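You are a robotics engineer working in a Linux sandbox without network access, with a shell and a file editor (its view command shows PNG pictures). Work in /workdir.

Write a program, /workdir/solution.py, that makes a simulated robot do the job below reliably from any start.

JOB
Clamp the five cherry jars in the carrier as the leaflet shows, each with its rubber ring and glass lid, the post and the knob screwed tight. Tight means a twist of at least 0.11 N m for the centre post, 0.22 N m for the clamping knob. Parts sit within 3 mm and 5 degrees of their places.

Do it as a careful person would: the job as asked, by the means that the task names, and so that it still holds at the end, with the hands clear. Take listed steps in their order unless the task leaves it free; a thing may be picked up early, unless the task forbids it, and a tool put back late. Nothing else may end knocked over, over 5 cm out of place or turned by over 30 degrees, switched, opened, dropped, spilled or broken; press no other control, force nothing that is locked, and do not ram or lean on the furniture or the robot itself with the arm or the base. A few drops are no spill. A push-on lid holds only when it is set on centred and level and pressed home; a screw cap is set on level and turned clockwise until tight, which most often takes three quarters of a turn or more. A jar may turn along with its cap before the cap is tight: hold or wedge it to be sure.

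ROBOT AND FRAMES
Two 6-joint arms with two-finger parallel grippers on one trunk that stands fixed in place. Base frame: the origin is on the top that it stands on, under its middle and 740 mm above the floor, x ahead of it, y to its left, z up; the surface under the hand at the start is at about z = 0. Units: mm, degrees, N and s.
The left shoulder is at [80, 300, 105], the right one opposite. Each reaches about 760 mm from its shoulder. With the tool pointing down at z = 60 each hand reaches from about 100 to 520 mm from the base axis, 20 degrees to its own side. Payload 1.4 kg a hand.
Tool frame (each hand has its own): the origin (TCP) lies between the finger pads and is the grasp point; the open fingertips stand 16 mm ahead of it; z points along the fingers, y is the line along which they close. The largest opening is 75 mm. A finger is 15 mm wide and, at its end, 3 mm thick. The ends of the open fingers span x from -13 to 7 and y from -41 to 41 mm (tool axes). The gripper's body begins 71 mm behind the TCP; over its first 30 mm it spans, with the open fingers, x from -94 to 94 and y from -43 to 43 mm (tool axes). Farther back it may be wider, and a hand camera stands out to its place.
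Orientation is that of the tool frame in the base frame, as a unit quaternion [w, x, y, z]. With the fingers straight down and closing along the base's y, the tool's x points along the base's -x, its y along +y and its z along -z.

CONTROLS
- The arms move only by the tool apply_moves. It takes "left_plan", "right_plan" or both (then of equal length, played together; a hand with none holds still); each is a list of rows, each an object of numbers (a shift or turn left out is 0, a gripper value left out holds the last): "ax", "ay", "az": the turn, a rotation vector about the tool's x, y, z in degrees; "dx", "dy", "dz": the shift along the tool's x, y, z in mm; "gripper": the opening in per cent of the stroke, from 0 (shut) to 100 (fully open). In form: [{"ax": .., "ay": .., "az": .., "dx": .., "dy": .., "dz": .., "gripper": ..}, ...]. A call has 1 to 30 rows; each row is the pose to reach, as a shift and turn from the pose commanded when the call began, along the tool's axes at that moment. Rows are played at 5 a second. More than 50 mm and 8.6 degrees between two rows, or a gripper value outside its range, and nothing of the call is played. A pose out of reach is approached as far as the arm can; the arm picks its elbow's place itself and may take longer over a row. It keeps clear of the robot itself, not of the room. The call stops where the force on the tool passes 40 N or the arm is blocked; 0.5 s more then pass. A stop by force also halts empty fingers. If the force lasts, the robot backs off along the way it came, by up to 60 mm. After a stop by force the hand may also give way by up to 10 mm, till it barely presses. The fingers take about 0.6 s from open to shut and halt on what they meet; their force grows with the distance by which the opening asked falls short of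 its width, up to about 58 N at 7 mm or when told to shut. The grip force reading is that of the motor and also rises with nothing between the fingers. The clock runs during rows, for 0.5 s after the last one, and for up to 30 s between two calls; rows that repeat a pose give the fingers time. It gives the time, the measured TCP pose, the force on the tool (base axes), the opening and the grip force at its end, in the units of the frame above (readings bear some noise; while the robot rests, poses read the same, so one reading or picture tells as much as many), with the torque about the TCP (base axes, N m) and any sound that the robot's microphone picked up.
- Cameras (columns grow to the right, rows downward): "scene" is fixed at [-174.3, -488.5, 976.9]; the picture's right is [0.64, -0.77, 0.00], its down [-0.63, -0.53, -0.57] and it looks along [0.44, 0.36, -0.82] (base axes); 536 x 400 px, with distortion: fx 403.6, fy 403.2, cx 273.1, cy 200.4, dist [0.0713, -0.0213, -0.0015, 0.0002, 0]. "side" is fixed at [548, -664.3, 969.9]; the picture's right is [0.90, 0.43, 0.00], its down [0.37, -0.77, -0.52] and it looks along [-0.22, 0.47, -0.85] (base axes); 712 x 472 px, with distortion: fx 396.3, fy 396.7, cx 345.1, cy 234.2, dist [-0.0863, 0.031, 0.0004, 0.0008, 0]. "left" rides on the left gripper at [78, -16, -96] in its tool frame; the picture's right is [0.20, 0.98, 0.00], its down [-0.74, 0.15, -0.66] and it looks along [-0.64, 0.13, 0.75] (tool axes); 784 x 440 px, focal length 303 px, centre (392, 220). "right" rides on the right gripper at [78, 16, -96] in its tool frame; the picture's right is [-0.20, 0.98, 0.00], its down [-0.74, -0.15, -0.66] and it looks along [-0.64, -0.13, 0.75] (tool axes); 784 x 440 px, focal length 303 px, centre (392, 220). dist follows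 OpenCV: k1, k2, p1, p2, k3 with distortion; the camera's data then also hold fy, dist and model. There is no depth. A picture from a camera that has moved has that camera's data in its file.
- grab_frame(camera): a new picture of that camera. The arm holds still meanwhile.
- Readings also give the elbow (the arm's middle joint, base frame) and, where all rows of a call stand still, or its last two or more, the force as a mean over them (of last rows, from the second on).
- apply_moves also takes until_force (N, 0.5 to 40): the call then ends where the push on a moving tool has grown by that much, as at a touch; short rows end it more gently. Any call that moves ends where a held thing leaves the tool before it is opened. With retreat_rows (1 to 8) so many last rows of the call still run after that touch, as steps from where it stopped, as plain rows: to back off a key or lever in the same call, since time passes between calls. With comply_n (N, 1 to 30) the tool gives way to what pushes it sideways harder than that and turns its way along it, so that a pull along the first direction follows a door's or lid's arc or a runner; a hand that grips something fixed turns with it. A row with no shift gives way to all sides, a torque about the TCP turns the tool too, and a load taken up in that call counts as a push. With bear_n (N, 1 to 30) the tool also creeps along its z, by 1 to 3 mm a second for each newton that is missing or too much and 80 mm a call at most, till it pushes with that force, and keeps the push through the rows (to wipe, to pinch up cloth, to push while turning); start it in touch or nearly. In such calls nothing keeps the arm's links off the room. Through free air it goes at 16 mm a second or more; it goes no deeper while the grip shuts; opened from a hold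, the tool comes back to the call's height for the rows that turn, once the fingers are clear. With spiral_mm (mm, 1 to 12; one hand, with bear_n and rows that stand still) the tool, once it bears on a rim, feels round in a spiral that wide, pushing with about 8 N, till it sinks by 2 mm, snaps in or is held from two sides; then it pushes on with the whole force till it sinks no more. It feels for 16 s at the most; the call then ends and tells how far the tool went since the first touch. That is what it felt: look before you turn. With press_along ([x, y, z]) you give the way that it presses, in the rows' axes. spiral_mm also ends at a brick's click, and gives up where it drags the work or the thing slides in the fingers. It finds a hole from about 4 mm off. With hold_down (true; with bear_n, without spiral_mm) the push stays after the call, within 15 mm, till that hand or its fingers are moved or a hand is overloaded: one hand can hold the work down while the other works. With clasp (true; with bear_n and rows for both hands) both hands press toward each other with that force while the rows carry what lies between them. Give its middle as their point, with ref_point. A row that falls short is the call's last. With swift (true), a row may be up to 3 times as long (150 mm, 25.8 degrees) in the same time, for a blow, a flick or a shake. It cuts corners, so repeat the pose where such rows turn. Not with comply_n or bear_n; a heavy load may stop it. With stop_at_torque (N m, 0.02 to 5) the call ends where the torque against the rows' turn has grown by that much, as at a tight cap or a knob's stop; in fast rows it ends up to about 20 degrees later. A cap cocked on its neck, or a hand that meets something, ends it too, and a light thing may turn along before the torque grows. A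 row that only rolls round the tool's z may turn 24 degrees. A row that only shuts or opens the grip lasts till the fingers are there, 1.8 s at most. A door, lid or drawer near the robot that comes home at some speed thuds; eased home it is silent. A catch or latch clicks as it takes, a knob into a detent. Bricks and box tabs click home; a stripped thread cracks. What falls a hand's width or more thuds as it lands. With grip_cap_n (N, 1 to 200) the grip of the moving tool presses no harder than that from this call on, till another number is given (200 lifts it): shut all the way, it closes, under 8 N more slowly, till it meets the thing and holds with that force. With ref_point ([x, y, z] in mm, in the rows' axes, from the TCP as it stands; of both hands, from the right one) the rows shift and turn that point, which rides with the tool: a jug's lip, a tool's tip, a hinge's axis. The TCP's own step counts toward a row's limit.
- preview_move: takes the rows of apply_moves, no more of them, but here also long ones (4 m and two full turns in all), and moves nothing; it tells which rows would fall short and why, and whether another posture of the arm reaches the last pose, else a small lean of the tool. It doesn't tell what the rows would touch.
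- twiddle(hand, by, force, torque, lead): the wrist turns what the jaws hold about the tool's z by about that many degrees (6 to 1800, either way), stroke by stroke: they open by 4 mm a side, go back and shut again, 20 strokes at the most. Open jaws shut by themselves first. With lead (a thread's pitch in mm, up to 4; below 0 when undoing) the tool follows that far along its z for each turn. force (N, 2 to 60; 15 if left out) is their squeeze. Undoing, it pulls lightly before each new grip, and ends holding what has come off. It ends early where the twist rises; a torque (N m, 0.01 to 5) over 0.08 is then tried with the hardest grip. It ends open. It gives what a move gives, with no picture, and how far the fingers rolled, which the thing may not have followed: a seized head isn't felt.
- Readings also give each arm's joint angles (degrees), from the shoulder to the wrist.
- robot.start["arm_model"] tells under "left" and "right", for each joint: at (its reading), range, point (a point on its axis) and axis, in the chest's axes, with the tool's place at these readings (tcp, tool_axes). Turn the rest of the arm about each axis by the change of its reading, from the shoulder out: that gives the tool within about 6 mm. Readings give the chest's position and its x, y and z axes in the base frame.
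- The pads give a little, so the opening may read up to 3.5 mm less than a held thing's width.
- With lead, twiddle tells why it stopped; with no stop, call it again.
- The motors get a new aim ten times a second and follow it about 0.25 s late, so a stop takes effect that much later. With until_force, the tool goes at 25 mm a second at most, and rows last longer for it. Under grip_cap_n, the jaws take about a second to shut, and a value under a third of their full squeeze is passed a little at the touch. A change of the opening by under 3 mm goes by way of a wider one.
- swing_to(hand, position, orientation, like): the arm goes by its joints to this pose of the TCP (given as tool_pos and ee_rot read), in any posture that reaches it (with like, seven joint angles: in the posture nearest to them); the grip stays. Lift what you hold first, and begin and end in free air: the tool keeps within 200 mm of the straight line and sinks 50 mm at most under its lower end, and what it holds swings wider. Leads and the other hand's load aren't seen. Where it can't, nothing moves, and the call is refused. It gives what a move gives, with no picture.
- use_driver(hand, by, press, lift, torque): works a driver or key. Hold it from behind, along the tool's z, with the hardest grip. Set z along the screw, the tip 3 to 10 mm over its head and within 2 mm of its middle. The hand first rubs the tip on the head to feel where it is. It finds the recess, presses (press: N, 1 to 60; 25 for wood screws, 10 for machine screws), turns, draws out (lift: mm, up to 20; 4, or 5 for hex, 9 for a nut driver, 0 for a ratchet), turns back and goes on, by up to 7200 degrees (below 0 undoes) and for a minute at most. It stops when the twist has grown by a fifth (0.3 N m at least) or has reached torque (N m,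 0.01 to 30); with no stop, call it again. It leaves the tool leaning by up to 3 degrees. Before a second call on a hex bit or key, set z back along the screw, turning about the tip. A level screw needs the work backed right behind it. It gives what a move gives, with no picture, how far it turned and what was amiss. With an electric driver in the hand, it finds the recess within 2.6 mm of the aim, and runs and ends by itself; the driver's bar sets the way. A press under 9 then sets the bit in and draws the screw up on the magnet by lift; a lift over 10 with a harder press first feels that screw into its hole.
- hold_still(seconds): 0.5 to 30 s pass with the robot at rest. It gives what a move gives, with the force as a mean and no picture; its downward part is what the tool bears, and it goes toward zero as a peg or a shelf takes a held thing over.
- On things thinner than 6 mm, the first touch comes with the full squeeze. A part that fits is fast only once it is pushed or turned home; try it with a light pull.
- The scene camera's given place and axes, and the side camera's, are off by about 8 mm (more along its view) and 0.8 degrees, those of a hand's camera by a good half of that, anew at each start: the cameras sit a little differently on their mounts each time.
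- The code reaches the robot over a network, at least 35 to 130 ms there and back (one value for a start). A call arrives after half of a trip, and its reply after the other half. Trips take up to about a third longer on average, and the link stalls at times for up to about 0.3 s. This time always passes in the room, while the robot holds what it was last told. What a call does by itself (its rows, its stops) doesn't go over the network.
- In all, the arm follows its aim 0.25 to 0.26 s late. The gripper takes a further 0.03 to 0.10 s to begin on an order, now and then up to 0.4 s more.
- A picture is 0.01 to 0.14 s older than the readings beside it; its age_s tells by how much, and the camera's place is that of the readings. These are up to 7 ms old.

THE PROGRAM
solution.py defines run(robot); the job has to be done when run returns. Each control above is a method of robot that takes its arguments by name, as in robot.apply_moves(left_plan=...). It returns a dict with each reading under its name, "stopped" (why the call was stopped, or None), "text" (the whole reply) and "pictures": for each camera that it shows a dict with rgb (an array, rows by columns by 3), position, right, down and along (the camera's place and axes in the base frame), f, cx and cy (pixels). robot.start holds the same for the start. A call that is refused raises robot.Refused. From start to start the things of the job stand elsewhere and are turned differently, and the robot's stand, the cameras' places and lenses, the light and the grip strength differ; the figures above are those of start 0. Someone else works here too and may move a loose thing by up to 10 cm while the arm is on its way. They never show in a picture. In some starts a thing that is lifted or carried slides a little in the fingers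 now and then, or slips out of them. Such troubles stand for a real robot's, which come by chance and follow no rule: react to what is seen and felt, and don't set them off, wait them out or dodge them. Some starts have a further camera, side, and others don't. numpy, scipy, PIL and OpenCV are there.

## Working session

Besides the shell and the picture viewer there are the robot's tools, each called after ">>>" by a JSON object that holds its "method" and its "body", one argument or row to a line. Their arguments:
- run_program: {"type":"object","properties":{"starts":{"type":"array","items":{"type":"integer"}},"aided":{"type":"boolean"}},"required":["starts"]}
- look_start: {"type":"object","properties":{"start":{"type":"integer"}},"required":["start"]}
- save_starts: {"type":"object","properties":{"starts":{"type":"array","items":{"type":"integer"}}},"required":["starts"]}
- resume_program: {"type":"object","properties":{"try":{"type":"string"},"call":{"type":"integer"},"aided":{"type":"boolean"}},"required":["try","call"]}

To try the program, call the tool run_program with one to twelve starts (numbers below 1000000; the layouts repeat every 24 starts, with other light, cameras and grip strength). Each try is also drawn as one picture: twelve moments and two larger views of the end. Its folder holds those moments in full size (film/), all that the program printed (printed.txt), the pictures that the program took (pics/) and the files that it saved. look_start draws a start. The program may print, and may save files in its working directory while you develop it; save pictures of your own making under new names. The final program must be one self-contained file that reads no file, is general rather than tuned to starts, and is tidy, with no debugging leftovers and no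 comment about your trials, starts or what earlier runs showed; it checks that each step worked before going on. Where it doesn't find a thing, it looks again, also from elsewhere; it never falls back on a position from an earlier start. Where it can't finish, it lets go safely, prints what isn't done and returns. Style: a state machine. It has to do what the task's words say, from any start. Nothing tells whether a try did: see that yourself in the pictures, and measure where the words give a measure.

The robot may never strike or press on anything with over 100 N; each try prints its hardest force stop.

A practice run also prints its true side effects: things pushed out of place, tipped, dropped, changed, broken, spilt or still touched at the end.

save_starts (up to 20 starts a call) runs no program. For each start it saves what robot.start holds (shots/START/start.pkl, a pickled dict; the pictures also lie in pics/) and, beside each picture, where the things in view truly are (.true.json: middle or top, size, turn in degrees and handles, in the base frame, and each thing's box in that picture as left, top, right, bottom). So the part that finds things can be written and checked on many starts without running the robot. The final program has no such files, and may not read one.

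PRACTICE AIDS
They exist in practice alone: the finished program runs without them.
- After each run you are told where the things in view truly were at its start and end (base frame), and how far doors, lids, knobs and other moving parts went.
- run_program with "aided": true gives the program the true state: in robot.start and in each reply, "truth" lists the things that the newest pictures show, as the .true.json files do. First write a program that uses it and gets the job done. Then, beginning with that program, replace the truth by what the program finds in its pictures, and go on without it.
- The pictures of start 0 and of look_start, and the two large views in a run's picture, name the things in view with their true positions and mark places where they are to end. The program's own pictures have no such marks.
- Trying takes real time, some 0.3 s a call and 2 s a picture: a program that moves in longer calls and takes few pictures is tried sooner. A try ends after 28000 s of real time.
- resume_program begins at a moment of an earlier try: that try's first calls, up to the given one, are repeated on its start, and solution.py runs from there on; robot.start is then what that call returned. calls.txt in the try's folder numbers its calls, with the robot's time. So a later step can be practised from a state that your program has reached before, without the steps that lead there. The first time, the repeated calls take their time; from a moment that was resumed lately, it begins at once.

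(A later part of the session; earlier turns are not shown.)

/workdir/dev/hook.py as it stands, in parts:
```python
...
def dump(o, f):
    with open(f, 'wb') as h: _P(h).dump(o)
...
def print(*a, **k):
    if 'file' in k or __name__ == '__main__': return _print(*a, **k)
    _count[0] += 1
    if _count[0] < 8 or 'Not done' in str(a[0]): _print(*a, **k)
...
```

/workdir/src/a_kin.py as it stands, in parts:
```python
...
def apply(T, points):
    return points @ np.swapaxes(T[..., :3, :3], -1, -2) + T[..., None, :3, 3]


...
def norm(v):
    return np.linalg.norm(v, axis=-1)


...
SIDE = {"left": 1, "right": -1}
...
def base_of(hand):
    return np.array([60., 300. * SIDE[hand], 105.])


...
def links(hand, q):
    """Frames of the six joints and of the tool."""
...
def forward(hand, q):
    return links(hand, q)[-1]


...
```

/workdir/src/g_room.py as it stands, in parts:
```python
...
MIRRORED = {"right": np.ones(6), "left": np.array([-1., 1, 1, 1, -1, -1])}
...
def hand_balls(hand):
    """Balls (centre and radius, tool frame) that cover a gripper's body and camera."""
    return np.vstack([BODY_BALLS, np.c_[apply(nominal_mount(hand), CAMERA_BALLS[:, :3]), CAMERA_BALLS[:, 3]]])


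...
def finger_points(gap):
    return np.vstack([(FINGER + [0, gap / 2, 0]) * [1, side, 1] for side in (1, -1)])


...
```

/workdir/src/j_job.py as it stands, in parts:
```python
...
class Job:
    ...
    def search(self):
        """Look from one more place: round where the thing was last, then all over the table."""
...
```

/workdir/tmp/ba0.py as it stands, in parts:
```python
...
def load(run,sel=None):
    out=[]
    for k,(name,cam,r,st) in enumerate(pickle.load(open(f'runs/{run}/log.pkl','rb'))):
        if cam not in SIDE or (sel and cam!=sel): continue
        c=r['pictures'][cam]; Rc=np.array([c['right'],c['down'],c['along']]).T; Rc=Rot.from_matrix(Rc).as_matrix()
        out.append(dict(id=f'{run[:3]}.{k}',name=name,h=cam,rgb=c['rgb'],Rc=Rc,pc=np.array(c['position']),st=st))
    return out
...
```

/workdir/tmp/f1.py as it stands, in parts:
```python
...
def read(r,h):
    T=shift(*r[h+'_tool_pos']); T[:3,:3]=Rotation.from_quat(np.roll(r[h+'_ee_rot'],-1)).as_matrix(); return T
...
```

```bash
cd /workdir && cat src/j_job.py; cat dev/hook.py dev/build.py dev/load.py dev/x3.py
```

```text
# ---------------------------------------------------------------- the job

# The leaflet's steps, with the height of each part on its holder.
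STEPS = {"post": 6.3, "jar": 8., "ring": 65.5, "lid": 67.5, "star": 88.6, "washer": 112.4, "knob": 122.4}
# For the screwed parts: the twist to reach, and the height above their places under which the thread has begun.
TORQUES, THREADS = {"post": .18, "knob": .33}, {"post": 7.2, "knob": 7.6}
SURVEY = np.array([(25, -12, 78, 70, 0, 0), (22, 0, 95, 80, -45, 90), (0, 15, 75, 82, -45, 90), (-6, -16, 104, 83, 10, 85),
                   (-30, 8, 85, 82, -45, 90), (-58, -3, 95, 83, -42, 90), (-88, 12, 72, 82, -40, 105),
                   (-45, -18, 104, 83, -10, -85), (-6, 15, 78, 81, 44, -105)], float)
LOOKOUTS = [(x, y) for y in (0, 200, -200, 400, -400) for x in (220, 400)] + [(120, 140), (120, -140)]
PATIENCE, PECKS, TURNS = 90, 6, 10


def places_for(scene, kind):
    """The places of a kind that are still empty."""
    carrier, raised = scene.one("carrier"), shift(z=STEPS[kind])
    if kind == "jar":
        places = [Place(carrier, raised @ turn(Z, angle) @ shift(POCKET_RADIUS)) for angle in FIVE]
    else:
        places = [Place(holder, raised) for holder in (scene.all("jar") if kind in ("ring", "lid") else [carrier])]
    return [place for place in places
            if not any(thing.placed and norm(thing.at - place.pose[:3, 3]) < 20 for thing in scene.all(kind))]


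def offset_of(thing, place):
    """How far a thing is from its place: sideways, above, in tilt and in the turn that counts."""
    local = inv(place.pose) @ thing.pose
    period = 360 / len(turns_of(thing.kind))
    return np.array([norm(local[:2, 3]), local[2, 3], tilt_of(local), abs(wrap(yaw_of(local), period)) * (period > YAW_STEP)])


def sits(thing, place):
    """Whether a part is in its place, or for a screwed part on its thread."""
    limits = [3, 3 + THREADS.get(thing.kind, 0), 5, 4.5]
    return thing.parent is place.holder and thing.credit > .5 and (np.abs(offset_of(thing, place)) < limits).all()


def doubt_of(thing):
    """Covariance of a step that a thing may have made unnoticed."""
    kind, yaw = thing.kind, 10 * bool(PERIOD[thing.kind])
    if isinstance(thing.parent, Arm):
        pads = adjoint(inv(thing.local) @ shift(z=GRIPS[kind].depth))
        sigma = [1.5, .4, 1.5, 1, 2 if kind == "knob" else 5, 4 if kind == "ring" else 1]
        return pads @ np.diag(np.square(sigma)) @ pads.T + np.diag([0, 0, 3. ** 2, 0, 0, 0])
    if thing.parent is None:
        return thing.noise(np.add(flat(7, yaw), [0, 0, 2, 3, 3, 0] if kind == "ring" else 0))
    return thing.noise([0, 0, 1, 0, 0, yaw] if thing.placed else [2.5, 2.5, 3, 6, 6, yaw])


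class State(Enum):
    SURVEY = "survey"
    CHOOSE = "choose"
    SEARCH = "search"
    APPROACH = "approach"
    GRASP = "grasp"
    CARRY = "carry"
    SEAT = "seat"
    HOOK = "hook"
    RELEASE = "release"
    CHECK = "check"
    STRADDLE = "straddle"
    TIGHTEN = "tighten"
    RECOVER = "recover"
    FINISH = "finish"


class Job:
    """The state machine: each state's method does its step and returns the next state."""

    def __init__(self, robot):
        self.scene = Scene()
        self.body = Body(robot, self.scene)
        self.arm = self.thing = self.grasp_pose = self.place = self.stroke = None
        self.turn, self.patience, self.mishaps, self.searches, self.tight = 0., PATIENCE, 0, 0, set()

    def run(self, state=State.SURVEY):
        while state:
            self.patience -= 1
            try:
                state = self.step(state)
            except Trouble as trouble:
                print(f"Trouble in the step '{state.value}': {trouble}")
                state = State.RECOVER if self.patience > -30 else None
        for kind in STEPS:
            if not self.scene.one("carrier") or places_for(self.scene, kind) or kind in TORQUES.keys() - self.tight:
                print(f"Not done: {kind}")

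    def step(self, state):
        return getattr(self, state.value)()

    # ------------------------------------------------------------ shared moves

    def use(self, arm):
        """Make an arm the working one; the other is parked."""
        if self.arm not in (arm, None):
            self.body.travel(self.arm, PARKED[self.arm.hand])
        self.arm = arm

    def look(self, *wanted):
        """Take a picture with the working arm; wanted things are also sought a little off their places."""
        arm, scene = self.arm, self.scene
        picture = scene.picture_of(arm, self.body.shoot(arm))
        scene.follow(arm, picture, {thing: doubt_of(thing) for thing in wanted if thing})
        scene.refind(arm, picture)

    def holds(self):
        """Whether the gap between the fingers is that of the part."""
        width = GRIPS[self.thing.kind].width
        return max(width - 5, 2) < self.arm.gap < width + 3

    def watch(self):
        """Look at the held part and at the carrier."""
        self.look(self.thing, self.scene.one("carrier"))
        if not self.holds():
            raise Trouble(f"the {self.thing.kind} is not in the hand")

    def taking(self, height=0.):
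        """Tool pose for the planned grasp, or so far above it."""
        return shift(z=height) @ resting(self.thing.pose) @ self.grasp_pose

    def placing(self, height=0.):
        """Tool pose that has the held thing in its place, or so far above it."""
        return shift(z=height) @ landing(self.thing.kind, self.place, turn(Z, self.turn) @ inv(self.thing.local))

    def highest(self, pose_at, low, high):
        """The posture at the greatest height within reach."""
        qs = self.arm.joints_for(pose_at(np.linspace(high, low, 6)))
        return qs[np.argmax(joint_room(qs) > min(3, joint_room(qs).max() - .01))]

    def lower(self, aim, heights):
        """Go down by stages to these heights over aim, till something is in the way; returns how far short the hand stayed."""
        arm, bore = self.arm, self.arm.bears
        for stage, height in enumerate(heights):
            self.body.glide(arm, shift(z=height - heights[stage - 1]) @ arm.pose if stage else shift(z=height) @ aim, 4)
            short = arm.pose[2, 3] - aim[2, 3] - height
            if short + (arm.bears - bore) / 2 > 3.5:
                break
        return max(short, 0)

    @property
    def mouth(self):
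        return GRIPS[self.thing.kind].mouth * (self.place.holder is not None)

    # ------------------------------------------------------------ states

    def survey(self):
        scene, body, shots = self.scene, self.body, []
        for hand, arm in scene.arms.items():
            body.sweep(arm, np.array([arm.q[0], -5, 72, 70, 0, 0]))
            body.sweep(arm, PARKED[hand])
        for hand, arm in scene.arms.items():
            for q in SURVEY:
                body.sweep(arm, MIRRORED[hand] * q)
                shots.append((arm, arm.q, body.shoot(arm)))
            body.sweep(arm, PARKED[hand])
        frontal = shots[::len(SURVEY)]
        scene.survey([shot for i, shot in enumerate(shots) if i % len(SURVEY)] + frontal)
        body.take(body.reply)
        return State.CHOOSE

    def choose(self):
        """Find the first step that is not done, and a way to do it."""
        scene = self.scene
        if self.patience < 0:
            return State.FINISH
        if scene.one("stand") and not scene.one("post"):
            scene.add("post", shift(z=7), [.7, .7, .5, 1, 1, 17], scene.one("stand")).credit = 1
        self.thing = scene.one("carrier")
        if self.thing is None or scene.missed("carrier"):
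            return State.SEARCH
        for kind in STEPS:
            for thing, place in product(scene.all(kind), places_for(scene, kind)):
                if sits(thing, place):
                    thing.placed, self.patience, self.searches = True, PATIENCE, 0
            places = places_for(scene, kind)
            if places:
                break
            if kind in TORQUES and kind not in self.tight:
                self.thing = scene.one(kind)
                return State.STRADDLE
        else:
            return State.FINISH
        things = [thing for thing in scene.all(kind) if not thing.placed and thing not in scene.missed(kind)]
        if not things:
            self.thing = next(iter(scene.missed(kind)), None)
            return State.SEARCH
        for thing in things:
            if any(thing.parent is place.holder for place in places):
                things, places = [thing], [min(places, key=lambda place: offset_of(thing, place)[0])]
                break
        plan = plan_for(scene, things, places)
        if plan is None:
            self.thing = things[0]
            return State.SEARCH
        self.use(plan.arm)
        self.thing, self.grasp_pose, self.place = plan.thing, plan.grasp, plan.place
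        return State.APPROACH

    def search(self):
        """Look from one more place: round where the thing was last, then all over the table."""
        spots = LOOKOUTS
        if self.thing:
            spots = [self.thing.at[:2] + polar(60 * bool(i), 120 * i) for i in range(4)] + spots
        arm, posture = lookout(self.scene, spots[self.searches % len(spots)], 137 * self.searches)
        self.searches += 1
        self.use(arm)
        self.body.travel(arm, posture)
        self.look(self.thing)
        return State.CHOOSE

    def approach(self):
        thing, planned = self.thing, self.thing.pose
        over = GRIPS[thing.kind].over
        for short in (90, 0):
            self.body.travel(self.arm, self.highest(self.taking, over, over + 15), short, approach_gap(thing.kind))
            self.look(thing)
            change = difference(thing.pose, planned)
            if thing.credit < .5 or norm(change[:3]) > 12 or abs(change[5]) > 12:
                return State.CHOOSE
        return State.GRASP

    def grasp(self):
        body, arm, thing, grip = self.body, self.arm, self.thing, GRIPS[self.thing.kind]
        planned = thing.at
        for height in (grip.over / 2.5, 0):
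            body.glide(arm, self.taking(height), 8)
            self.look(thing)
            if thing.credit < .5 or norm(thing.at - planned) > 8:
                raise Trouble(f"the {thing.kind} is not where it was")
        body.settle(arm, self.taking(), 1.3)
        body.grip(arm, 0, grip.force)
        if not self.holds():
            raise Trouble(f"the fingers missed the {thing.kind}")
        local = inv(arm.pose) @ thing.pose
        local[1, 3] += .8 * (inv(self.grasp_pose)[1, 3] - local[1, 3])
        thing.put(local, [2.5, .8, .8, 2, 1.5, 6] if thing.kind == "ring" else [1, .4, .8, .7, 1.5, 5 * bool(PERIOD[thing.kind])], arm)
        arm.held, self.mishaps = thing, 0
        body.rise(arm, grip.lift)
        self.watch()
        return State.CARRY

    def carry(self):
        body, arm, thing, place = self.body, self.arm, self.thing, self.place
        hover, planned, turns = self.mouth + HOVER, place.pose, turns_of(thing.kind)
        table = place_merits(self.scene, arm, thing, place, turn(Z, turns) @ inv(thing.local))
        if not table.any():
            raise Trouble(f"the {thing.kind} cannot be put down as it is held")
        self.turn = turns[table.argmax()]
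        for short in (90, 0):
            body.travel(arm, self.highest(self.placing, hover, hover + 20), short)
            self.watch()
            if norm(place.pose[:3, 3] - planned[:3, 3]) > 12:
                return State.CARRY
        body.glide(arm, self.placing(hover), 6)
        self.watch()
        return State.HOOK if thing.kind == "ring" and self.mouth else State.SEAT

    def hook(self):
        """Lower a ring with its far side round the neck, and draw it back against the glass."""
        body, arm = self.body, self.arm
        outward = (fingertip(self.placing()) - self.place.pose[:3, 3]) / WALL * [1, 1, 0]
        body.glide(arm, shift(*-1.2 * outward) @ self.placing(4), 4)
        self.watch()
        body.glide(arm, shift(*-1.2 * outward) @ self.placing(.3), 3)
        body.glide(arm, shift(*1.3 * outward) @ self.placing(), 2)
        return State.RELEASE

    def seat(self):
        """Lower the part; where it lands on a rim or jams, lift it, aim anew and try again."""
        body, arm, thing, place, mouth = self.body, self.arm, self.thing, self.place, self.mouth
        screwed = mouth and thing.kind in THREADS
        heights = [mouth - 4] if screwed else np.linspace(-1.5, mouth - 3.5, 1 + int((mouth + 2) / 4.5))[::-1]
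        for peck in range(PECKS):
            aside = shift(*polar(.7 * (peck > 1), 137 * peck))
            body.glide(arm, aside @ self.placing(mouth + 2), 4)
            body.settle(arm, aside @ self.placing(mouth + 2), .9, 1)
            short = self.lower(aside @ self.placing(), heights)
            self.watch()
            sideways, above, tilt, _ = offset_of(thing, place)
            if screwed:
                down = above + max(sideways - 1, 0) < THREADS[thing.kind] + .1 * peck
            else:
                down = above < min(mouth / 2 or 8, 6) and (sideways < 3 or not mouth)
            if down and tilt < 4 and not thing.strayed:
                if short > 2 and not screwed:
                    body.glide(arm, shift(z=short - 1) @ arm.pose)
                return State.RELEASE
            body.glide(arm, shift(z=short + max(mouth + 4 - above, 3)) @ arm.pose, 5)
            self.watch()
        raise Trouble(f"the {thing.kind} does not go on")

    def release(self):
        body, arm, thing, place = self.body, self.arm, self.thing, self.place
        body.grip(arm, release_gap(thing.kind))
        local, yaw_sigma = inv(place.pose) @ thing.pose, 3 * bool(PERIOD[thing.kind])
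        if place.holder is None:
            at, sigma = [*local[:2, 3], 0], flat(2, yaw_sigma)
        elif thing.kind in THREADS:
            at, sigma = [0, 0, local[2, 3]], [.1, .1, 1, .2, .2, yaw_sigma]
        else:
            at, sigma = [0, 0, 0], [.6, .6, .4, .2, .2, yaw_sigma]
        thing.put(place.local @ upright(at, yaw_of(local)), sigma, place.holder)
        arm.held = None
        body.rise(arm, GRIPS[thing.kind].over)
        return State.CHECK

    def check(self):
        """See where the part has come to rest."""
        self.look(self.thing)
        if not self.thing.seen:
            self.body.rise(self.arm, 35)
            self.look(self.thing)
        return State.CHOOSE

    def turning(self, yaw, height=0.):
        """Tool pose at a yaw about the screwed part, or so far above it."""
        return shift(z=height) @ upright(self.thing.at) @ turn(Z, yaw) @ self.stroke.grasp

    def first_yaw(self):
        """Where the next stroke begins: on the post's flats, as far back as may be."""
        first = self.stroke.first
        return first - (first - yaw_of(self.thing.pose) - 30) % 60 * (self.thing.kind == "post")

    def straddle(self):
        body, thing = self.body, self.thing
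        self.stroke = stroke_for(self.scene, thing)
        if self.stroke.merit <= 0:
            raise Trouble(f"no hand can turn the {thing.kind}")
        self.use(self.stroke.arm)
        over, yaw = GRIPS[thing.kind].over, self.first_yaw()
        body.travel(self.arm, self.highest(lambda height: self.turning(yaw, height), .6 * over, over + 10), 0, approach_gap(thing.kind))
        self.look(thing)
        body.glide(self.arm, self.turning(yaw, 5), 8)
        self.look(thing)
        return State.TIGHTEN

    def swing(self, start, end, press, step):
        """Rows that take the hand round the screwed part."""
        return paced(self.arm.hand, self.arm.joints_for(self.turning(np.linspace(start, end, 25), -press)), step)

    def tighten(self):
        """Stroke by stroke, till the twist rises again at once in a fresh grip."""
        body, arm, thing, kind = self.body, self.arm, self.thing, self.thing.kind
        risen, yaw, total = False, self.first_yaw(), 0
        while total < 360 * TURNS:
            body.glide(arm, self.turning(yaw))
            body.settle(arm, self.turning(yaw), 2, 1)
            body.grip(arm, 0, 40)
            if abs(arm.gap - GRIPS[kind].width) > 4:
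                raise Trouble(f"the fingers missed the {kind}")
            before = yaw_of(arm.pose @ inv(self.stroke.grasp))
            rows = self.swing(yaw, self.stroke.last, 1.5, 12 if risen else 40)
            stopped = body.attempt(arm, rows, stop_at_torque=TORQUES[kind])
            turned = (before - yaw_of(arm.pose @ inv(self.stroke.grasp)) + 30) % 360 - 30
            total += max(turned, 45)
            thing.local = thing.local @ turn(Z, -turned)
            thing.loosen([0, 0, .4, 0, 0, 5 * bool(PERIOD[kind])])
            thing.parent.loosen(flat(1, .7))
            body.grip(arm, release_gap(kind))
            self.look(thing, thing.parent)
            again, risen = risen and turned < 25, "torque" in (stopped or "")
            if risen and again and thing.local[2, 3] < STEPS[kind] + 3:
                self.tight.add(kind)
                self.patience = PATIENCE
                body.rise(arm, GRIPS[kind].over)
                return State.CHOOSE
            reached, yaw = yaw - turned, self.first_yaw()
            body.play(arm, self.swing(reached, yaw, 0, 40))
        self.patience -= 30
        raise Trouble(f"the {kind} does not get tight")

    def recover(self):
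        """Get clear; go on with the part if it is still in the hand, else let go and see how things stand."""
        body, arm, thing = self.body, self.arm, self.thing
        if arm is None:
            return State.FINISH
        self.mishaps += 1
        if arm.held and self.holds():
            body.rise(arm, self.mouth + 12 if offset_of(thing, self.place)[0] < 20 else 12)
            self.look(thing)
            if self.mishaps > 1 or self.patience < 0:
                self.place = halfway_stop(self.scene, arm, thing) or self.place
            return State.CARRY
        body.grip(arm, arm.gap + 10)
        if arm.held:
            arm.held, thing.credit = None, 0
            thing.put(upright([*thing.at[:2], 0], yaw_of(thing.pose)), unplaced(thing.kind))
        body.rise(arm, 45)
        self.look()
        return State.CHOOSE

    def finish(self):
        self.use(None)


def run(robot):
    Job(robot).run()


# ================= DEV HOOKS =================
import pickle, time, os, io, traceback, gzip
np.set_printoptions(precision=1, suppress=True, linewidth=170)
class _P(pickle.Pickler):
    def persistent_id(s, o):
        if isinstance(o, type) and o.__name__ in ('Scene','Belief','Arm','Thing','Body','Job','Plan','Place','Grip','State','Stroke') : return o.__name__
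        if isinstance(o, Counted): return 'ROBOT'
class _U(pickle.Unpickler):
    def persistent_load(s, n): return globals().get(n)
def dump(o, f):
    with open(f, 'wb') as h: _P(h).dump(o)
def undump(f): return _U(open(f, 'rb')).load()
Thing.placed = Thing.strayed = False; Arm.bears = 0.
JOB = None; VERBOSE = 1
def fmt(v, d=1): return '[' + ' '.join(f'{x:.{d}f}' for x in np.ravel(v)) + ']'
def rel():
    j = JOB
    if j is None or j.arm is None or j.thing is None or j.thing not in j.scene.things: return ''
    if j.statename in ('approach', 'grasp') and j.arm.held is None: return 'hand' + fmt(difference(j.arm.pose, j.taking()))
    if j.statename in ('straddle', 'tighten'):
        c = j.thing.parent; d = inv(upright(j.thing.at)) @ j.arm.pose @ inv(j.stroke.grasp)
        return f'hand{fmt(d[:3, 3])} yaw {yaw_of(d):.0f} z {j.thing.local[2, 3]:.1f} carrier{fmt([*c.at[:2], yaw_of(c.pose)])}'
    if j.place is None or j.statename == 'search': return ''
    T = inv(j.place.pose) @ j.thing.pose
    return 'rel' + fmt(T[:3, 3]) + f' tilt {tilt_of(T):.1f} yaw {yaw_of(T):.0f}'
class Counted:
    def __init__(s, r, n=0): s.r = r; s.n = n; s.start = r.start; s.Refused = r.Refused; s.last = r.start; s.log = []; s.truth = r.start.get('truth'); s.kw = None
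    def __getattr__(s, k):
        f = getattr(s.r, k)
        def g(**kw):
            out = f(**kw); s.n += 1
            if k != 'grab_frame': s.last = out; s.kw = kw
            s.truth = out.get('truth') or s.truth
            s.log.append((s.n, k, kw, {a: b for a, b in out.items() if a != 'pictures'}))
            return out
        return g
def _wrap_epoch(name):
    f = getattr(Thing, name)
    def g(s, *a, **k):
        s.epoch = getattr(s, 'epoch', 0) + 1; s.uid = getattr(s, 'uid', None) or time.time_ns()
        return f(s, *a, **k)
    setattr(Thing, name, g)
_wrap_epoch('put'); _wrap_epoch('loosen')
def note(*a):
    with open('trace.txt', 'a') as f: print(*a, file=f)
_take = Body.take
def take(s, r):
    out = _take(s, r)
    if JOB is not None and JOB.arm is not None and getattr(s.robot, 'kw', None):
        h = JOB.arm.hand; kw = s.robot.kw; s.robot.kw = None
        more = ' | '.join(l for l in r['text'].split('\n') if not l.startswith(('left_', 'right_', 'chest', 'time', 'stopped', 'left joints', 'right joints', 'truth')))
        note(' ', s.robot.n, f"{len(kw.get(h + '_plan', []))}r", rel(), 'F' + fmt(r[h + '_force'], 0), f"Tz {r[h + '_ft_torque'][2]:.2f} gap {r[h + '_finger_gap']:.1f}/{r[h + '_gripper_force']:.0f}",
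             *[k for k in kw if k not in (h + '_plan', 'grip_cap_n')], ('STOP ' + r['stopped'][:110]) if r['stopped'] else '', more[:200])
    return out
Body.take = take
_picture_of = Scene.picture_of
def picture_of(s, arm, shot):
    if JOB is not None and s.leaflet is not None:
        small = cv2.imencode('.png', shot, [cv2.IMWRITE_PNG_COMPRESSION, 1])[1]
        dump((s, arm.hand, small, JOB.statename + ' ' + (JOB.thing.kind if JOB.thing else '')), f'look{JOB.body.robot.n:04d}.pkl')
    return _picture_of(s, arm, shot)
Scene.picture_of = picture_of
_look = Job.look
def look(s, *a, **k):
    out = _look(s, *a, **k)
    t = s.thing
    note(' ', s.body.robot.n, 'LOOK', 'seen' if t is not None and t.seen else 'UNSEEN', *['STRAYED-' + u.kind for u in s.scene.things if u.strayed], rel(), ''.join(u.kind[0].upper() if u.placed else u.kind[0] for u in s.scene.things if u.seen), 'inhand' + fmt(vector_of(t.local @ s.grasp_pose)) if t is not None and t is s.arm.held else '')
    return out
Job.look = look
_step = Job.step
STOP = lambda job, state: job.body.robot.n > getattr(job, 'n0', 0) + 1250
def step(s, state):
    global JOB
    JOB = s; s.statename = state.value; n = s.body.robot.n
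    if state.value != 'survey':
        dump((s, n, state.value), f'ck{n:04d}_{state.value}.pkl')
        if STOP(s, state): note('STOPPED AT', n, state.value); return None
    t = s.thing
    more = ''
    if state.value == 'tighten': more = f"{s.arm.hand} pitch {np.degrees(np.arccos(-s.stroke.grasp[2, 2])):.0f} {s.stroke.first:.0f}..{s.stroke.last:.0f}"
    if state.value == 'approach':
        g = s.grasp_pose; more = f"{s.arm.hand} at {fmt(t.at, 0)} pitch {np.degrees(np.arccos(-g[2, 2])):.0f} -> {'SPOT' if s.place.holder is None else ''}{fmt(s.place.pose[:3, 3], 0)}"
    note(n, state.value.upper(), t.kind if t and state.value != 'choose' else '', more, f"t={s.body.reply['time']:.0f} cpu={time.process_time():.0f}")
    try:
        out = _step(s, state)
        if state.value == 'check' and s.place.holder is not None: note('OFFSET', t.seen, fmt(offset_of(t, s.place)), truth_of(t.kind if t.kind != 'jar' else 'cherry'))
        return out
    except Trouble as e: note('TROUBLE', e); raise
Job.step = step
def truth_of(kind):
    return ' '.join(f"{fmt(t['centre'], 0)}y{t['yaw']:.0f}t{t['tilt']:.0f}" for t in JOB.body.robot.truth or [] if kind in t['name'] and norm(np.array(t['centre'][:2]) - JOB.thing.at[:2]) < 30)
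def launch(robot, ck=None, state=None, prepare=None):
    if ck is None: job, state = Job(Counted(robot)), State.SURVEY
    else:
        job, n, name = undump('/workdir/runs/' + ck); job.body.robot = Counted(robot, n); job.body.take(robot.start); state = State(state or name)
    job.n0 = job.body.robot.n
    if prepare: prepare(job)
    try: job.run(state)
    except Exception: note(traceback.format_exc()); print(traceback.format_exc()[-600:])
    finally: pickle.dump(job.body.robot.log, open('log.pkl', 'wb'))
_print = print; _count = [0]
def print(*a, **k):
    if 'file' in k or __name__ == '__main__': return _print(*a, **k)
    _count[0] += 1
    if _count[0] < 8 or 'Not done' in str(a[0]): _print(*a, **k)
def run(robot): launch(robot)
import sys,glob
parts=sorted(glob.glob('/workdir/src/*.py'))
parts.insert(2,'/workdir/dev/dims.py') if not glob.glob('/workdir/src/c_*.py') else None
parts+=['/workdir/'+a for a in sys.argv[1:]]
s=''.join(open(p).read().rstrip('\n')+'\n' for p in parts)
compile(s,'solution.py','exec'); open('/workdir/solution.py','w').write(s); print(len(s.splitlines()),'lines')
import os; os.environ['OMP_NUM_THREADS']='1'; os.environ['OPENBLAS_NUM_THREADS']='1'
import json,pickle,time,glob,sys
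for _f in sorted(glob.glob('src/[ab]_*.py'))+sorted(glob.glob('src/[c-z]_*.py'))+['dev/viz.py','dev/hook.py']: exec(compile(open('/workdir/'+_f).read(),_f,'exec'))
np.set_printoptions(precision=2,suppress=True,linewidth=170)
def draw(im,ol,scale=1,col=None):
    for (x,y),s in zip(ol.pixels,ol.coloured): cv2.circle(im,(int(round((x+.5)*scale-.5)),int(round((y+.5)*scale-.5))),0 if scale<2.5 else 1,col or((0,255,255) if s else (255,0,255)),-1)
def crop(rgb,ols,t='',S=380):
    p=np.vstack([o.pixels for o in ols]); c=(p.min(0)+p.max(0))/2; w=max((p.max(0)-p.min(0)).max()*1.25,50); k=S/w
    im=cv2.warpAffine(rgb,np.array([[k,0,S/2-k*c[0]],[0,k,S/2-k*c[1]]]),(S,S),flags=cv2.INTER_CUBIC)
    for o in ols:
        for q,s in zip(o.pixels,o.coloured): cv2.circle(im,tuple(np.round((q-c)*k+S/2).astype(int).tolist()),1 if k>2 else 0,(0,255,255) if s else (255,0,255),-1)
    return lab(im,t)
def cam_of(p):
    T=shift(*p['position']); T[:3,:3]=Rotation.from_matrix(np.array([p['right'],p['down'],p['along']]).T).as_matrix(); return T
def truth_things(tr):
    out=[]
    for t in tr:
        k=t['name'].split()[1]; p=np.array(list(t['centre'][:2])+[t['foot_top_z'][0]],float); y=t['yaw']
        if k=='ring': p[:2]-=polar(4.5,y)
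        if k in('carrier','star'): y+=90
        out.append((k,upright(p,y)))
    return out
def adj(T):
    A=np.zeros((6,6)); R=T[:3,:3]; A[:3,:3]=A[3:,3:]=R; A[:3,3:]=np.radians(np.cross(T[:3,3],R.T).T); return A
def unpack(s):
    if isinstance(s,dict): s=s['rgb']
    return s if s.ndim==3 else cv2.imdecode(s,1)
def run(robot):
    import re
    rng=np.random.default_rng(0); out=[]
    sc=Scene(); b=Body(robot,sc)
    for hand in SIDE:
      arm=sc.arms[hand]; aim=forward(hand,arm.q); n=0
      while n<130:
        q=np.array([rng.uniform(-80,80),rng.uniform(-45,30),110,rng.uniform(20,88),rng.normal()*22,rng.uniform(-115,115)])*MIRRORED[hand]
        if joint_room(q)<1: continue
        qs=np.tile(q,(24,1)); qs[:,2]=np.linspace(105,162.5,24)
        T=forward(hand,qs); keep=T[:,2,3]>-5
        if keep.sum()<8 or tilt_of(T@DOWN).min()>35: continue
        n+=1
        qs=np.vstack([np.linspace(arm.q,qs[0],7)[1:-1],qs[keep]])
        rows=[dict(zip(ROW_KEYS,map(float,s))) for s in vector_of(inv(aim)@forward(hand,qs))]
        try: r=robot.preview_move(**{hand+'_plan':rows})
        except robot.Refused as e: out.append((hand,qs,'REFUSED '+str(e))); continue
        out.append((hand,qs,r['text']))
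    pickle.dump(out,open('prev.pkl','wb'))
    for o in out[:3]: _print(o[2][:500])
```

```bash
cd /workdir && python dev/build.py && cat > tmp/n1.py <<'E'
exec(open('dev/load.py').read())
import re,collections
out=pickle.load(open('runs/021_start24/prev.pkl','rb'))
print(len(out))
c=collections.Counter(re.sub(r'[\d.-]+','N',o[2])[:260] for o in out)
for k,v in c.most_common(12): print(v,k)
print(out[0][2]); print(out[1][2])
E
timeout 100 python tmp/n1.py
```

```text
1986 lines
260
77 every row is in reach
12 left hand would fall short: row N, N, N, N, N, N, N, N (row N: the arm would meet the robot's body; short by N mm and N degrees; no clear posture reaches the last pose from here)
11 right hand would fall short: row N, N, N, N, N, N, N, N, N, N, N (row N: the arm would meet the robot's body; short by N mm and N degrees; no clear posture reaches the last pose from here)
10 left hand would fall short: row N, N, N, N, N, N, N, N, N, N, N (row N: the arm would meet the robot's body; short by N mm and N degrees; no clear posture reaches the last pose from here)
10 right hand would fall short: row N, N, N, N, N, N, N, N, N (row N: the arm would meet the robot's body; short by N mm and N degrees; no clear posture reaches the last pose from here)
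9 left hand would fall short: row N, N, N, N, N, N, N, N, N, N (row N: the arm would meet the robot's body; short by N mm and N degrees; no clear posture reaches the last pose from here)
9 right hand would fall short: row N, N, N, N, N, N, N, N, N, N, N, N (row N: the arm would meet the robot's body; short by N mm and N degrees; no clear posture reaches the last pose from here)
8 left hand would fall short: row N, N, N, N, N, N, N, N, N, N, N, N (row N: the arm would meet the robot's body; short by N mm and N degrees; no clear posture reaches the last pose from here)
7 left hand would fall short: row N, N, N, N, N, N, N, N, N (row N: the arm would meet the robot's body; short by N mm and N degrees; no clear posture reaches the last pose from here)
7 left hand would fall short: row N, N, N, N, N, N (row N: the arm would meet the robot's body; short by N mm and N degrees; no clear posture reaches the last pose from here)
6 left hand would fall short: row N, N, N, N, N, N, N (row N: the arm would meet the robot's body; short by N mm and N degrees; no clear posture reaches the last pose from here)
6 right hand would fall short: row N, N, N, N, N, N, N, N, N, N, N, N, N (row N: the arm would meet the robot's body; short by N mm and N degrees; no clear posture reaches the last pose from here)
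every row is in reach
left hand would fall short: row 20, 21, 22, 23, 24, 25, 26, 27, 28, 29 (row 20: the arm would meet the robot's body; short by 19.0 mm and 3.0 degrees; no clear posture reaches the last pose from here)
```

```bash
cd /workdir && cat > tmp/n2.py <<'E'
exec(open('dev/load.py').read())
import re,collections
out=pickle.load(open('runs/021_start24/prev.pkl','rb'))
Q=[];B=[];firsts=[]
for hand,qs,t in out:
    if t.startswith('REF'): print(t); continue
    m=re.search(r'row ([\d, ]+) \(row (\d+): (.*?); short by ([\d.]+) mm',t)
    bad=np.zeros(len(qs),bool)
    if m:
        rows=[int(x)-1 for x in m.group(1).split(',')]
        if 'body' not in m.group(3): print(hand,m.group(3),rows); continue
        bad[rows]=True
        first=rows[0]
        if first<5: print('lead-in',rows); continue
        firsts.append((qs[first]*MIRRORED[hand],float(m.group(4))))
        Q+=list(qs[5:first+1]*MIRRORED[hand]); B+=list(bad[5:first+1])
    else:
        Q+=list(qs[5:]*MIRRORED[hand]); B+=list(bad[5:])
Q=np.array(Q);B=np.array(B)
pickle.dump((Q,B),open('tmp/selfcol.pkl','wb'))
print(len(Q),B.sum())
F=np.array([f[0] for f in firsts]); S=np.array([f[1] for f in firsts])
o=np.argsort(F[:,2])
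for q,s in zip(F[o][::3],S[o][::3]):
    T=forward('right',q); p=T[:3,3]-base_of('right')
    print(q.round(0),'short',s,'r %.0f z %.0f'%(norm(p[:2]),T[2,3]),'pitch %.0f'%(q[1]+q[2]+q[3]-180), T[:3,3].round(0))
E
timeout 100 python tmp/n2.py
```

```text
right joint 6 at its end (1 is at the shoulder) [5, 6, 7, 8, 9, 10, 11, 12, 13, 14]
right joint 6 at its end (1 is at the shoulder) [21, 22]
3931 181
[ 79.  19. 105.  62. -25.  43.] short 31.0 r 304 z 59 pitch 7 [17.  1. 59.]
[ 69.  25. 115.  74. -11.  82.] short 8.0 r 215 z 10 pitch 34 [ 62. -85.  10.]
[-51.  18. 125.  79.  19.  34.] short 6.0 r 115 z 42 pitch 41 [ 107. -405.   42.]
[-67.   3. 128.  77.  -6.   5.] short 14.0 r 112 z 64 pitch 27 [ 123. -392.   64.]
[ 65. -44. 128.  87.  -4. -62.] short 7.0 r 98 z 140 pitch -10 [ 124. -226.  140.]
[ 55. -13. 130.  87. -21.   1.] short 4.0 r 96 z 113 pitch 23 [  52. -204.  113.]
[-61. -28. 130.  82.  -7. -12.] short 6.0 r 90 z 109 pitch 3 [ 114. -372.  109.]
[ 77.  -2. 132.  87.  25.  64.] short 10.0 r 82 z 75 pitch 37 [ 111. -236.   75.]
[-78. -35. 132.  75.  26.  14.] short 9.0 r 125 z 117 pitch -7 [  20. -418.  117.]
[-65. -27. 132.  75. -24. -26.] short 9.0 r 122 z 98 pitch 0 [ 152. -381.   98.]
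[-42.  -4. 135.  80.   4.  25.] short 4.0 r 69 z 66 pitch 31 [ 116. -340.   66.]
[ 39.  14. 135.  86.  23.  72.] short 15.0 r 61 z 52 pitch 55 [ 119. -286.   52.]
[ 30.   5. 135.  68. -10.  -7.] short 16.0 r 97 z 29 pitch 29 [ 130. -233.   29.]
[ 11.  -6. 135.  62.  -1.   1.] short 4.0 r 133 z 32 pitch 11 [ 190. -271.   32.]
[ 71. -35. 135.  79.   7. -27.] short 13.0 r 95 z 101 pitch -2 [ 125. -231.  101.]
[ 31.  -1. 135.  70.  -8.  -9.] short 16.0 r 98 z 40 pitch 24 [ 135. -237.   40.]
[ 71. -33. 138.  78.  16. -25.] short 14.0 r 101 z 96 pitch 3 [ 145. -246.   96.]
[ 60. -10. 138.  82.  -4.  96.] short 13.0 r 108 z 55 pitch 30 [  58. -193.   55.]
[ 75.   5. 138.  56.  24.  -3.] short 13.0 r 143 z 10 pitch 19 [ 158. -196.   10.]
[ 41.  -8. 138.  56. -14. -20.] short 9.0 r 148 z 22 pitch 6 [ 153. -185.   22.]
[ 50. -24. 138.  68.  17. -14.] short 17.0 r 127 z 75 pitch 1 [ 176. -250.   75.]
[-60. -36. 138.  62.  -7. -26.] short 9.0 r 148 z 85 pitch -16 [ 133. -428.   85.]
[ 75. -20. 138.  60.  24.  -9.] short 17.0 r 159 z 70 pitch -3 [ 168. -184.   70.]
[ 26.  24. 138.  75.  22.  84.] short 12.0 r 59 z 3 pitch 56 [ 119. -295.    3.]
[ 54.  -8. 140.  77.  -5. -82.] short 15.0 r 88 z 37 pitch 28 [ 131. -249.   37.]
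[ 66.   0. 140.  70. -15. 100.] short 19.0 r 147 z 22 pitch 30 [  30. -156.   22.]
[ 79. -13. 140.  66.   7. -82.] short 3.0 r 147 z 36 pitch 13 [ 146. -180.   36.]
[ -6.  -7. 140.  74. -22.  18.] short 10.0 r 103 z 63 pitch 27 [ 138. -233.   63.]
[-69. -43. 140.  65.  13.  18.] short 8.0 r 126 z 87 pitch -18 [  80. -424.   87.]
[ 55. -45. 142.  65.   4. -40.] short 5.0 r 128 z 81 pitch -17 [ 163. -223.   81.]
[   5.    4.  142.   73.  -13. -102.] short 9.0 r 73 z 3 pitch 40 [ 133. -298.    3.]
[-37. -45. 142.  69. -19.  36.] short 11.0 r 128 z 94 pitch -13 [ 188. -299.   94.]
[-29.  23. 142.  61.  24.  12.] short 52.0 r 75 z -2 pitch 47 [  72. -375.   -2.]
[ 75. -25. 142.  65.  -5. -81.] short 15.0 r 140 z 42 pitch 2 [ 124. -176.   42.]
[ 18. -43. 142.  69.   2.  59.] short 18.0 r 122 z 75 pitch -11 [ 162. -234.   75.]
[-75. -36. 142.  66.   8.  27.] short 18.0 r 111 z 61 pitch -8 [  85. -408.   61.]
[-51. -13. 142.  46. -23. -17.] short 16.0 r 174 z 19 pitch -5 [ 206. -395.   19.]
[ 53. -10. 145.  58.   2.  59.] short 19.0 r 119 z 4 pitch 13 [ 102. -189.    4.]
[-22. -39. 145.  64.   2.  47.] short 14.0 r 120 z 58 pitch -10 [ 178. -318.   58.]
[-18.   2. 145.  60. -24. -45.] short 13.0 r 86 z -2 pitch 27 [ 145. -287.   -2.]
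[-56. -38. 145.  70.   7.  90.] short 16.0 r 124 z 55 pitch -3 [ 147. -389.   55.]
[ 20. -17. 145.  68. -30. -82.] short 16.0 r 110 z 25 pitch 16 [ 138. -223.   25.]
[ 64. -11. 145.  48. -25. -62.] short 5.0 r 164 z -2 pitch 1 [  98. -140.   -2.]
[-60.  25. 148.  67. -21.  91.] short 79.0 r 109 z -1 pitch 59 [ 168. -285.   -1.]
[ 31.  23. 148.  60.  -2. -19.] short 82.0 r 13 z -4 pitch 50 [  73. -302.   -4.]
[  47.  -10.  148.   58.    7. -102.] short 13.0 r 146 z -3 pitch 15 [ 197. -249.   -3.]
[ 65. -44. 148.  61.   6.  86.] short 3.0 r 153 z 60 pitch -15 [ 101. -153.   60.]
[-66. -13. 148.  47.  -5. 101.] short 5.0 r 188 z -3 pitch 1 [ 184. -441.   -3.]
[-59. -18. 150.  46.  32. -47.] short 4.0 r 179 z 37 pitch -2 [  31. -477.   37.]
[ 57. -45. 150.  63.  10.  30.] short 4.0 r 99 z 42 pitch -12 [ 121. -222.   42.]
[ 45. -25. 150.  58.  -6. -69.] short 16.0 r 115 z 10 pitch 4 [ 156. -237.   10.]
[-52.  20. 152.  57.   9. -18.] short 103.0 r 40 z -4 pitch 49 [  26. -321.   -4.]
[-60. -39. 152.  56.   9.  71.] short 18.0 r 133 z 25 pitch -10 [ 138. -407.   25.]
[ -3. -37. 152.  59. -28. -82.] short 5.0 r 134 z 24 pitch -6 [ 189. -266.   24.]
[-57. -44. 155.  50.  -3.  26.] short 13.0 r 132 z 25 pitch -19 [ 154. -393.   25.]
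[-74. -36. 155.  53. -22.  98.] short 17.0 r 178 z 45 pitch -9 [ 200. -411.   45.]
[ 32.  17. 155.  57.   5. -31.] short 74.0 r 39 z -4 pitch 49 [  67. -338.   -4.]
[  4.  11. 158.  56.  11.  15.] short 113.0 r 29 z -5 pitch 44 [  42. -322.   -5.]
[-33.  -7. 158.  54. -33.  75.] short 9.0 r 144 z 14 pitch 25 [ 188. -232.   14.]
[  6.   5. 160.  68.  18.  98.] short 112.0 r 31 z -5 pitch 54 [  32. -312.   -5.]
[-56. -37. 162.  32.   7. -59.] short 13.0 r 174 z -3 pitch -22 [ 102. -469.   -3.]
```

```bash
cd /workdir && cat > tmp/n3.py <<'E'
exec(open('dev/load.py').read())
Q,B=pickle.load(open('tmp/selfcol.pkl','rb'))
fr=links('right',Q); T=fr[6]
keep=(T[:,2,3]>5)&(norm(T[:,:2,3])>150)
Q,B=Q[keep],B[keep]; fr=links('right',Q); T=fr[6]; print(len(Q),B.sum())
base=base_of('right'); hb=hand_balls('right')
def seg(P,a,b):
    d=(b-a)[:,None]; t=np.clip(((P-a[:,None])*d).sum(-1)/(d*d).sum(-1),0,1)
    return norm(P-a[:,None]-t[...,None]*d)
sh,el=fr[1][:,:3,3],fr[2][:,:3,3]
C=apply(T,hb[:,:3]); R=hb[:,3]
foot=np.tile(base*[1,1,0],(len(Q),1)); top=np.tile(base,(len(Q),1))
feat={}
feat['body-base']=(seg(C[:,:12],foot,top)-R[:12]).min(1)
feat['cyl-base']=(seg(C[:,12:15],foot,top)-R[12:15]).min(1)
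feat['cam-base']=(seg(C[:,15:],foot,top)-R[15:]).min(1)
feat['body-up']=(seg(C[:,:12],sh,el)-R[:12]).min(1)
feat['cam-up']=(seg(C[:,15:],sh,el)-R[15:]).min(1)
F=apply(T,finger_points(75.))
feat['fing-base']=seg(F,foot,top).min(1)
feat['fing-up']=seg(F,sh,el).min(1)
for k,v in feat.items(): print(k,'good min',np.sort(v[~B])[:5].round(0),'bad pct',np.percentile(v[B],[0,10,25,50,75,90,100]).round(0))
names=list(feat); M=np.array([feat[k] for k in names]).T
lo=M[~B].min(0)
marg=(M-lo).min(1)
print('bad margin',np.percentile(marg[B],[0,10,25,50,75,90,95,100]).round(1))
for i in np.flatnonzero(B)[np.argsort(-marg[B])][:25]: print(Q[i].round(0),(M[i]-lo).round(0))
for m in (5,10,15,20,25): print(m,(marg[~B]<m).sum())
E
timeout 100 python tmp/n3.py
```

```text
3573 139
body-base good min [64. 64. 72. 72. 74.] bad pct [ 55.  78.  84.  94. 115. 142. 189.]
cyl-base good min [86. 87. 90. 91. 93.] bad pct [ 79. 103. 109. 120. 142. 163. 209.]
cam-base good min [44. 45. 47. 49. 51.] bad pct [ 38.  51.  72. 118. 161. 196. 231.]
body-up good min [46. 48. 53. 55. 56.] bad pct [ 37.  60.  66.  75.  94. 119. 156.]
cam-up good min [20. 20. 21. 23. 23.] bad pct [ 13.  21.  38.  92. 139. 174. 215.]
fing-base good min [47. 48. 51. 51. 51.] bad pct [ 34.  53.  58.  64.  88. 116. 172.]
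fing-up good min [44. 44. 46. 46. 46.] bad pct [ 34.  38.  42.  48.  77. 103. 153.]
bad margin [-12.9  -6.7  -3.8   0.4   8.2  19.2  29.4  91.6]
[  75.   20.  118.   79.  -18. -107.] [125. 123. 187. 110. 195.  93.  92.]
[-51.  18. 125.  79.  19.  34.] [88. 92. 68. 76. 56. 58. 58.]
[ 31.  23. 128.  76. -14.  57.] [ 80.  82. 159.  72. 143.  47.  49.]
[ 79.  -2. 128.  80. -18. -94.] [ 74.  78. 126.  69. 134.  50.  43.]
[-41.  10. 145.  56.  34. -64.] [ 48.  44. 114.  57. 110.  42.  47.]
[-59. -18. 150.  46.  32. -47.] [48. 46. 59. 48. 69. 51. 42.]
[ 74.  18. 125.  76.   8.  54.] [ 85.  95. 118.  77. 119.  41.  50.]
[ 79. -13. 140.  66.   7. -82.] [ 48.  45. 124.  47. 132.  44.  28.]
[-56. -30. 152.  49.  -5. -70.] [29. 24. 69. 29. 81. 31. 23.]
[ 54. -33. 150.  55. -10. -88.] [ 31.  22.  95.  30. 106.  35.  20.]
[ 47. -20. 145.  37. -17.  -6.] [101.  84.  20. 100.  29. 125. 110.]
[-67.   3. 128.  77.  -6.   5.] [77. 81. 60. 72. 20. 45. 45.]
[-54. -38. 158.  41.   7. -53.] [30. 20. 41. 31. 57. 36. 34.]
[-21.  23. 135.  76.  12. -90.] [ 44.  46. 158.  46. 156.  29.  19.]
[-73.  16. 122.  82.  -0.  -1.] [95. 96. 78. 83. 19. 56. 55.]
[ 75. -25. 142.  65.  -5. -81.] [ 36.  35.  98.  35. 110.  34.  18.]
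[-65. -45. 158.  42. -24. -54.] [29. 17. 27. 29. 43. 40. 33.]
[ 72. -22. 138.  71.  -8.  62.] [ 40.  45. 121.  40. 126.  31.  16.]
[ 41. -36. 148.  37. -15. -11.] [ 87.  70.  16.  87.  23. 111.  96.]
[ 52. -11. 138.  74.  14.  93.] [ 42.  43. 133.  41. 142.  29.  16.]
[-52.  12. 128.  78.  -3.   4.] [79. 80. 61. 72. 15. 37. 45.]
[-67. -34. 148.  59.  12.  81.] [ 28.  25. 111.  27. 121.  31.  14.]
[ 44.  10. 142.  65.  33. -16.] [30. 40. 25. 33. 14. 20. 18.]
[-75. -36. 142.  66.   8.  27.] [26. 32. 14. 28. 29. 37. 23.]
[ 43.  -9. 135.  57. -11. -10.] [ 90.  87.  13.  89.  15. 106.  90.]
5 38
10 90
15 151
20 224
25 301
```

View /workdir/start0/pics/000_side.png

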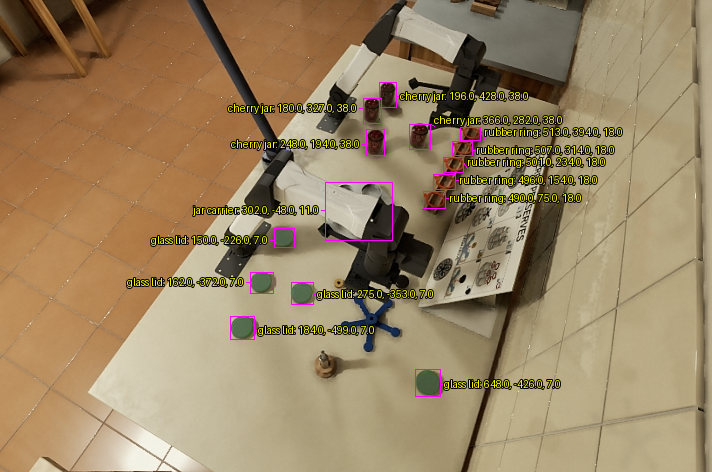

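```bash
cd /workdir && ls shots | head -40 | tr '\n' ' '; cat > tmp/n4.py <<'E'
exec(open('dev/load.py').read())
seen={}
for s in range(24):
    d={}
    for f in glob.glob(f'shots/{s}/pics/*.true.json')+glob.glob(f'shots/{s}/*.true.json'):
        j=json.load(open(f)); j=j if isinstance(j,list) else j.get('things',j)
        for t in j: d[t['name']]=t
    out=[]
    for n,t in d.items():
        p=np.array(t['centre'][:2]); r=min(norm(p-base_of(h)[:2]) for h in SIDE)
        if r<200: out.append(f"{n.replace('the ','')}{p.round(0)} r{r:.0f}")
    print(s,len(d),out)
E
timeout 100 python tmp/n4.py
```

```text
0 1 10 1003 11 12 123456 13 14 15 16 17 18 19 2 20 2020 21 22 23 24 3 30005 31337 4 400006 4242 49 5 555555 6 654321 7 74 777 8 88888 9 900001 98765 0 4 ['cherry jar[196. 428.] r187']
1 4 ['cherry jar[131. 442.] r159']
2 4 []
3 4 []
4 4 []
5 4 []
6 4 ['jar carrier[256. 272.] r198']
7 4 []
8 4 []
9 4 []
10 4 []
11 5 ['cherry jar[211. 239.] r163', 'glass lid[  44. -159.] r142']
12 4 []
13 4 ['jar carrier[ 258. -276.] r199']
14 4 ['glass lid[  92. -478.] r181']
15 4 []
16 4 ['cherry jar[178. 350.] r128']
17 4 []
18 4 []
19 4 []
20 4 ['glass lid[  38. -118.] r183']
21 4 ['glass lid[ 152. -174.] r156']
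22 4 ['cherry jar[207. 203.] r176']
23 4 ['cherry jar[235. 303.] r175']
```

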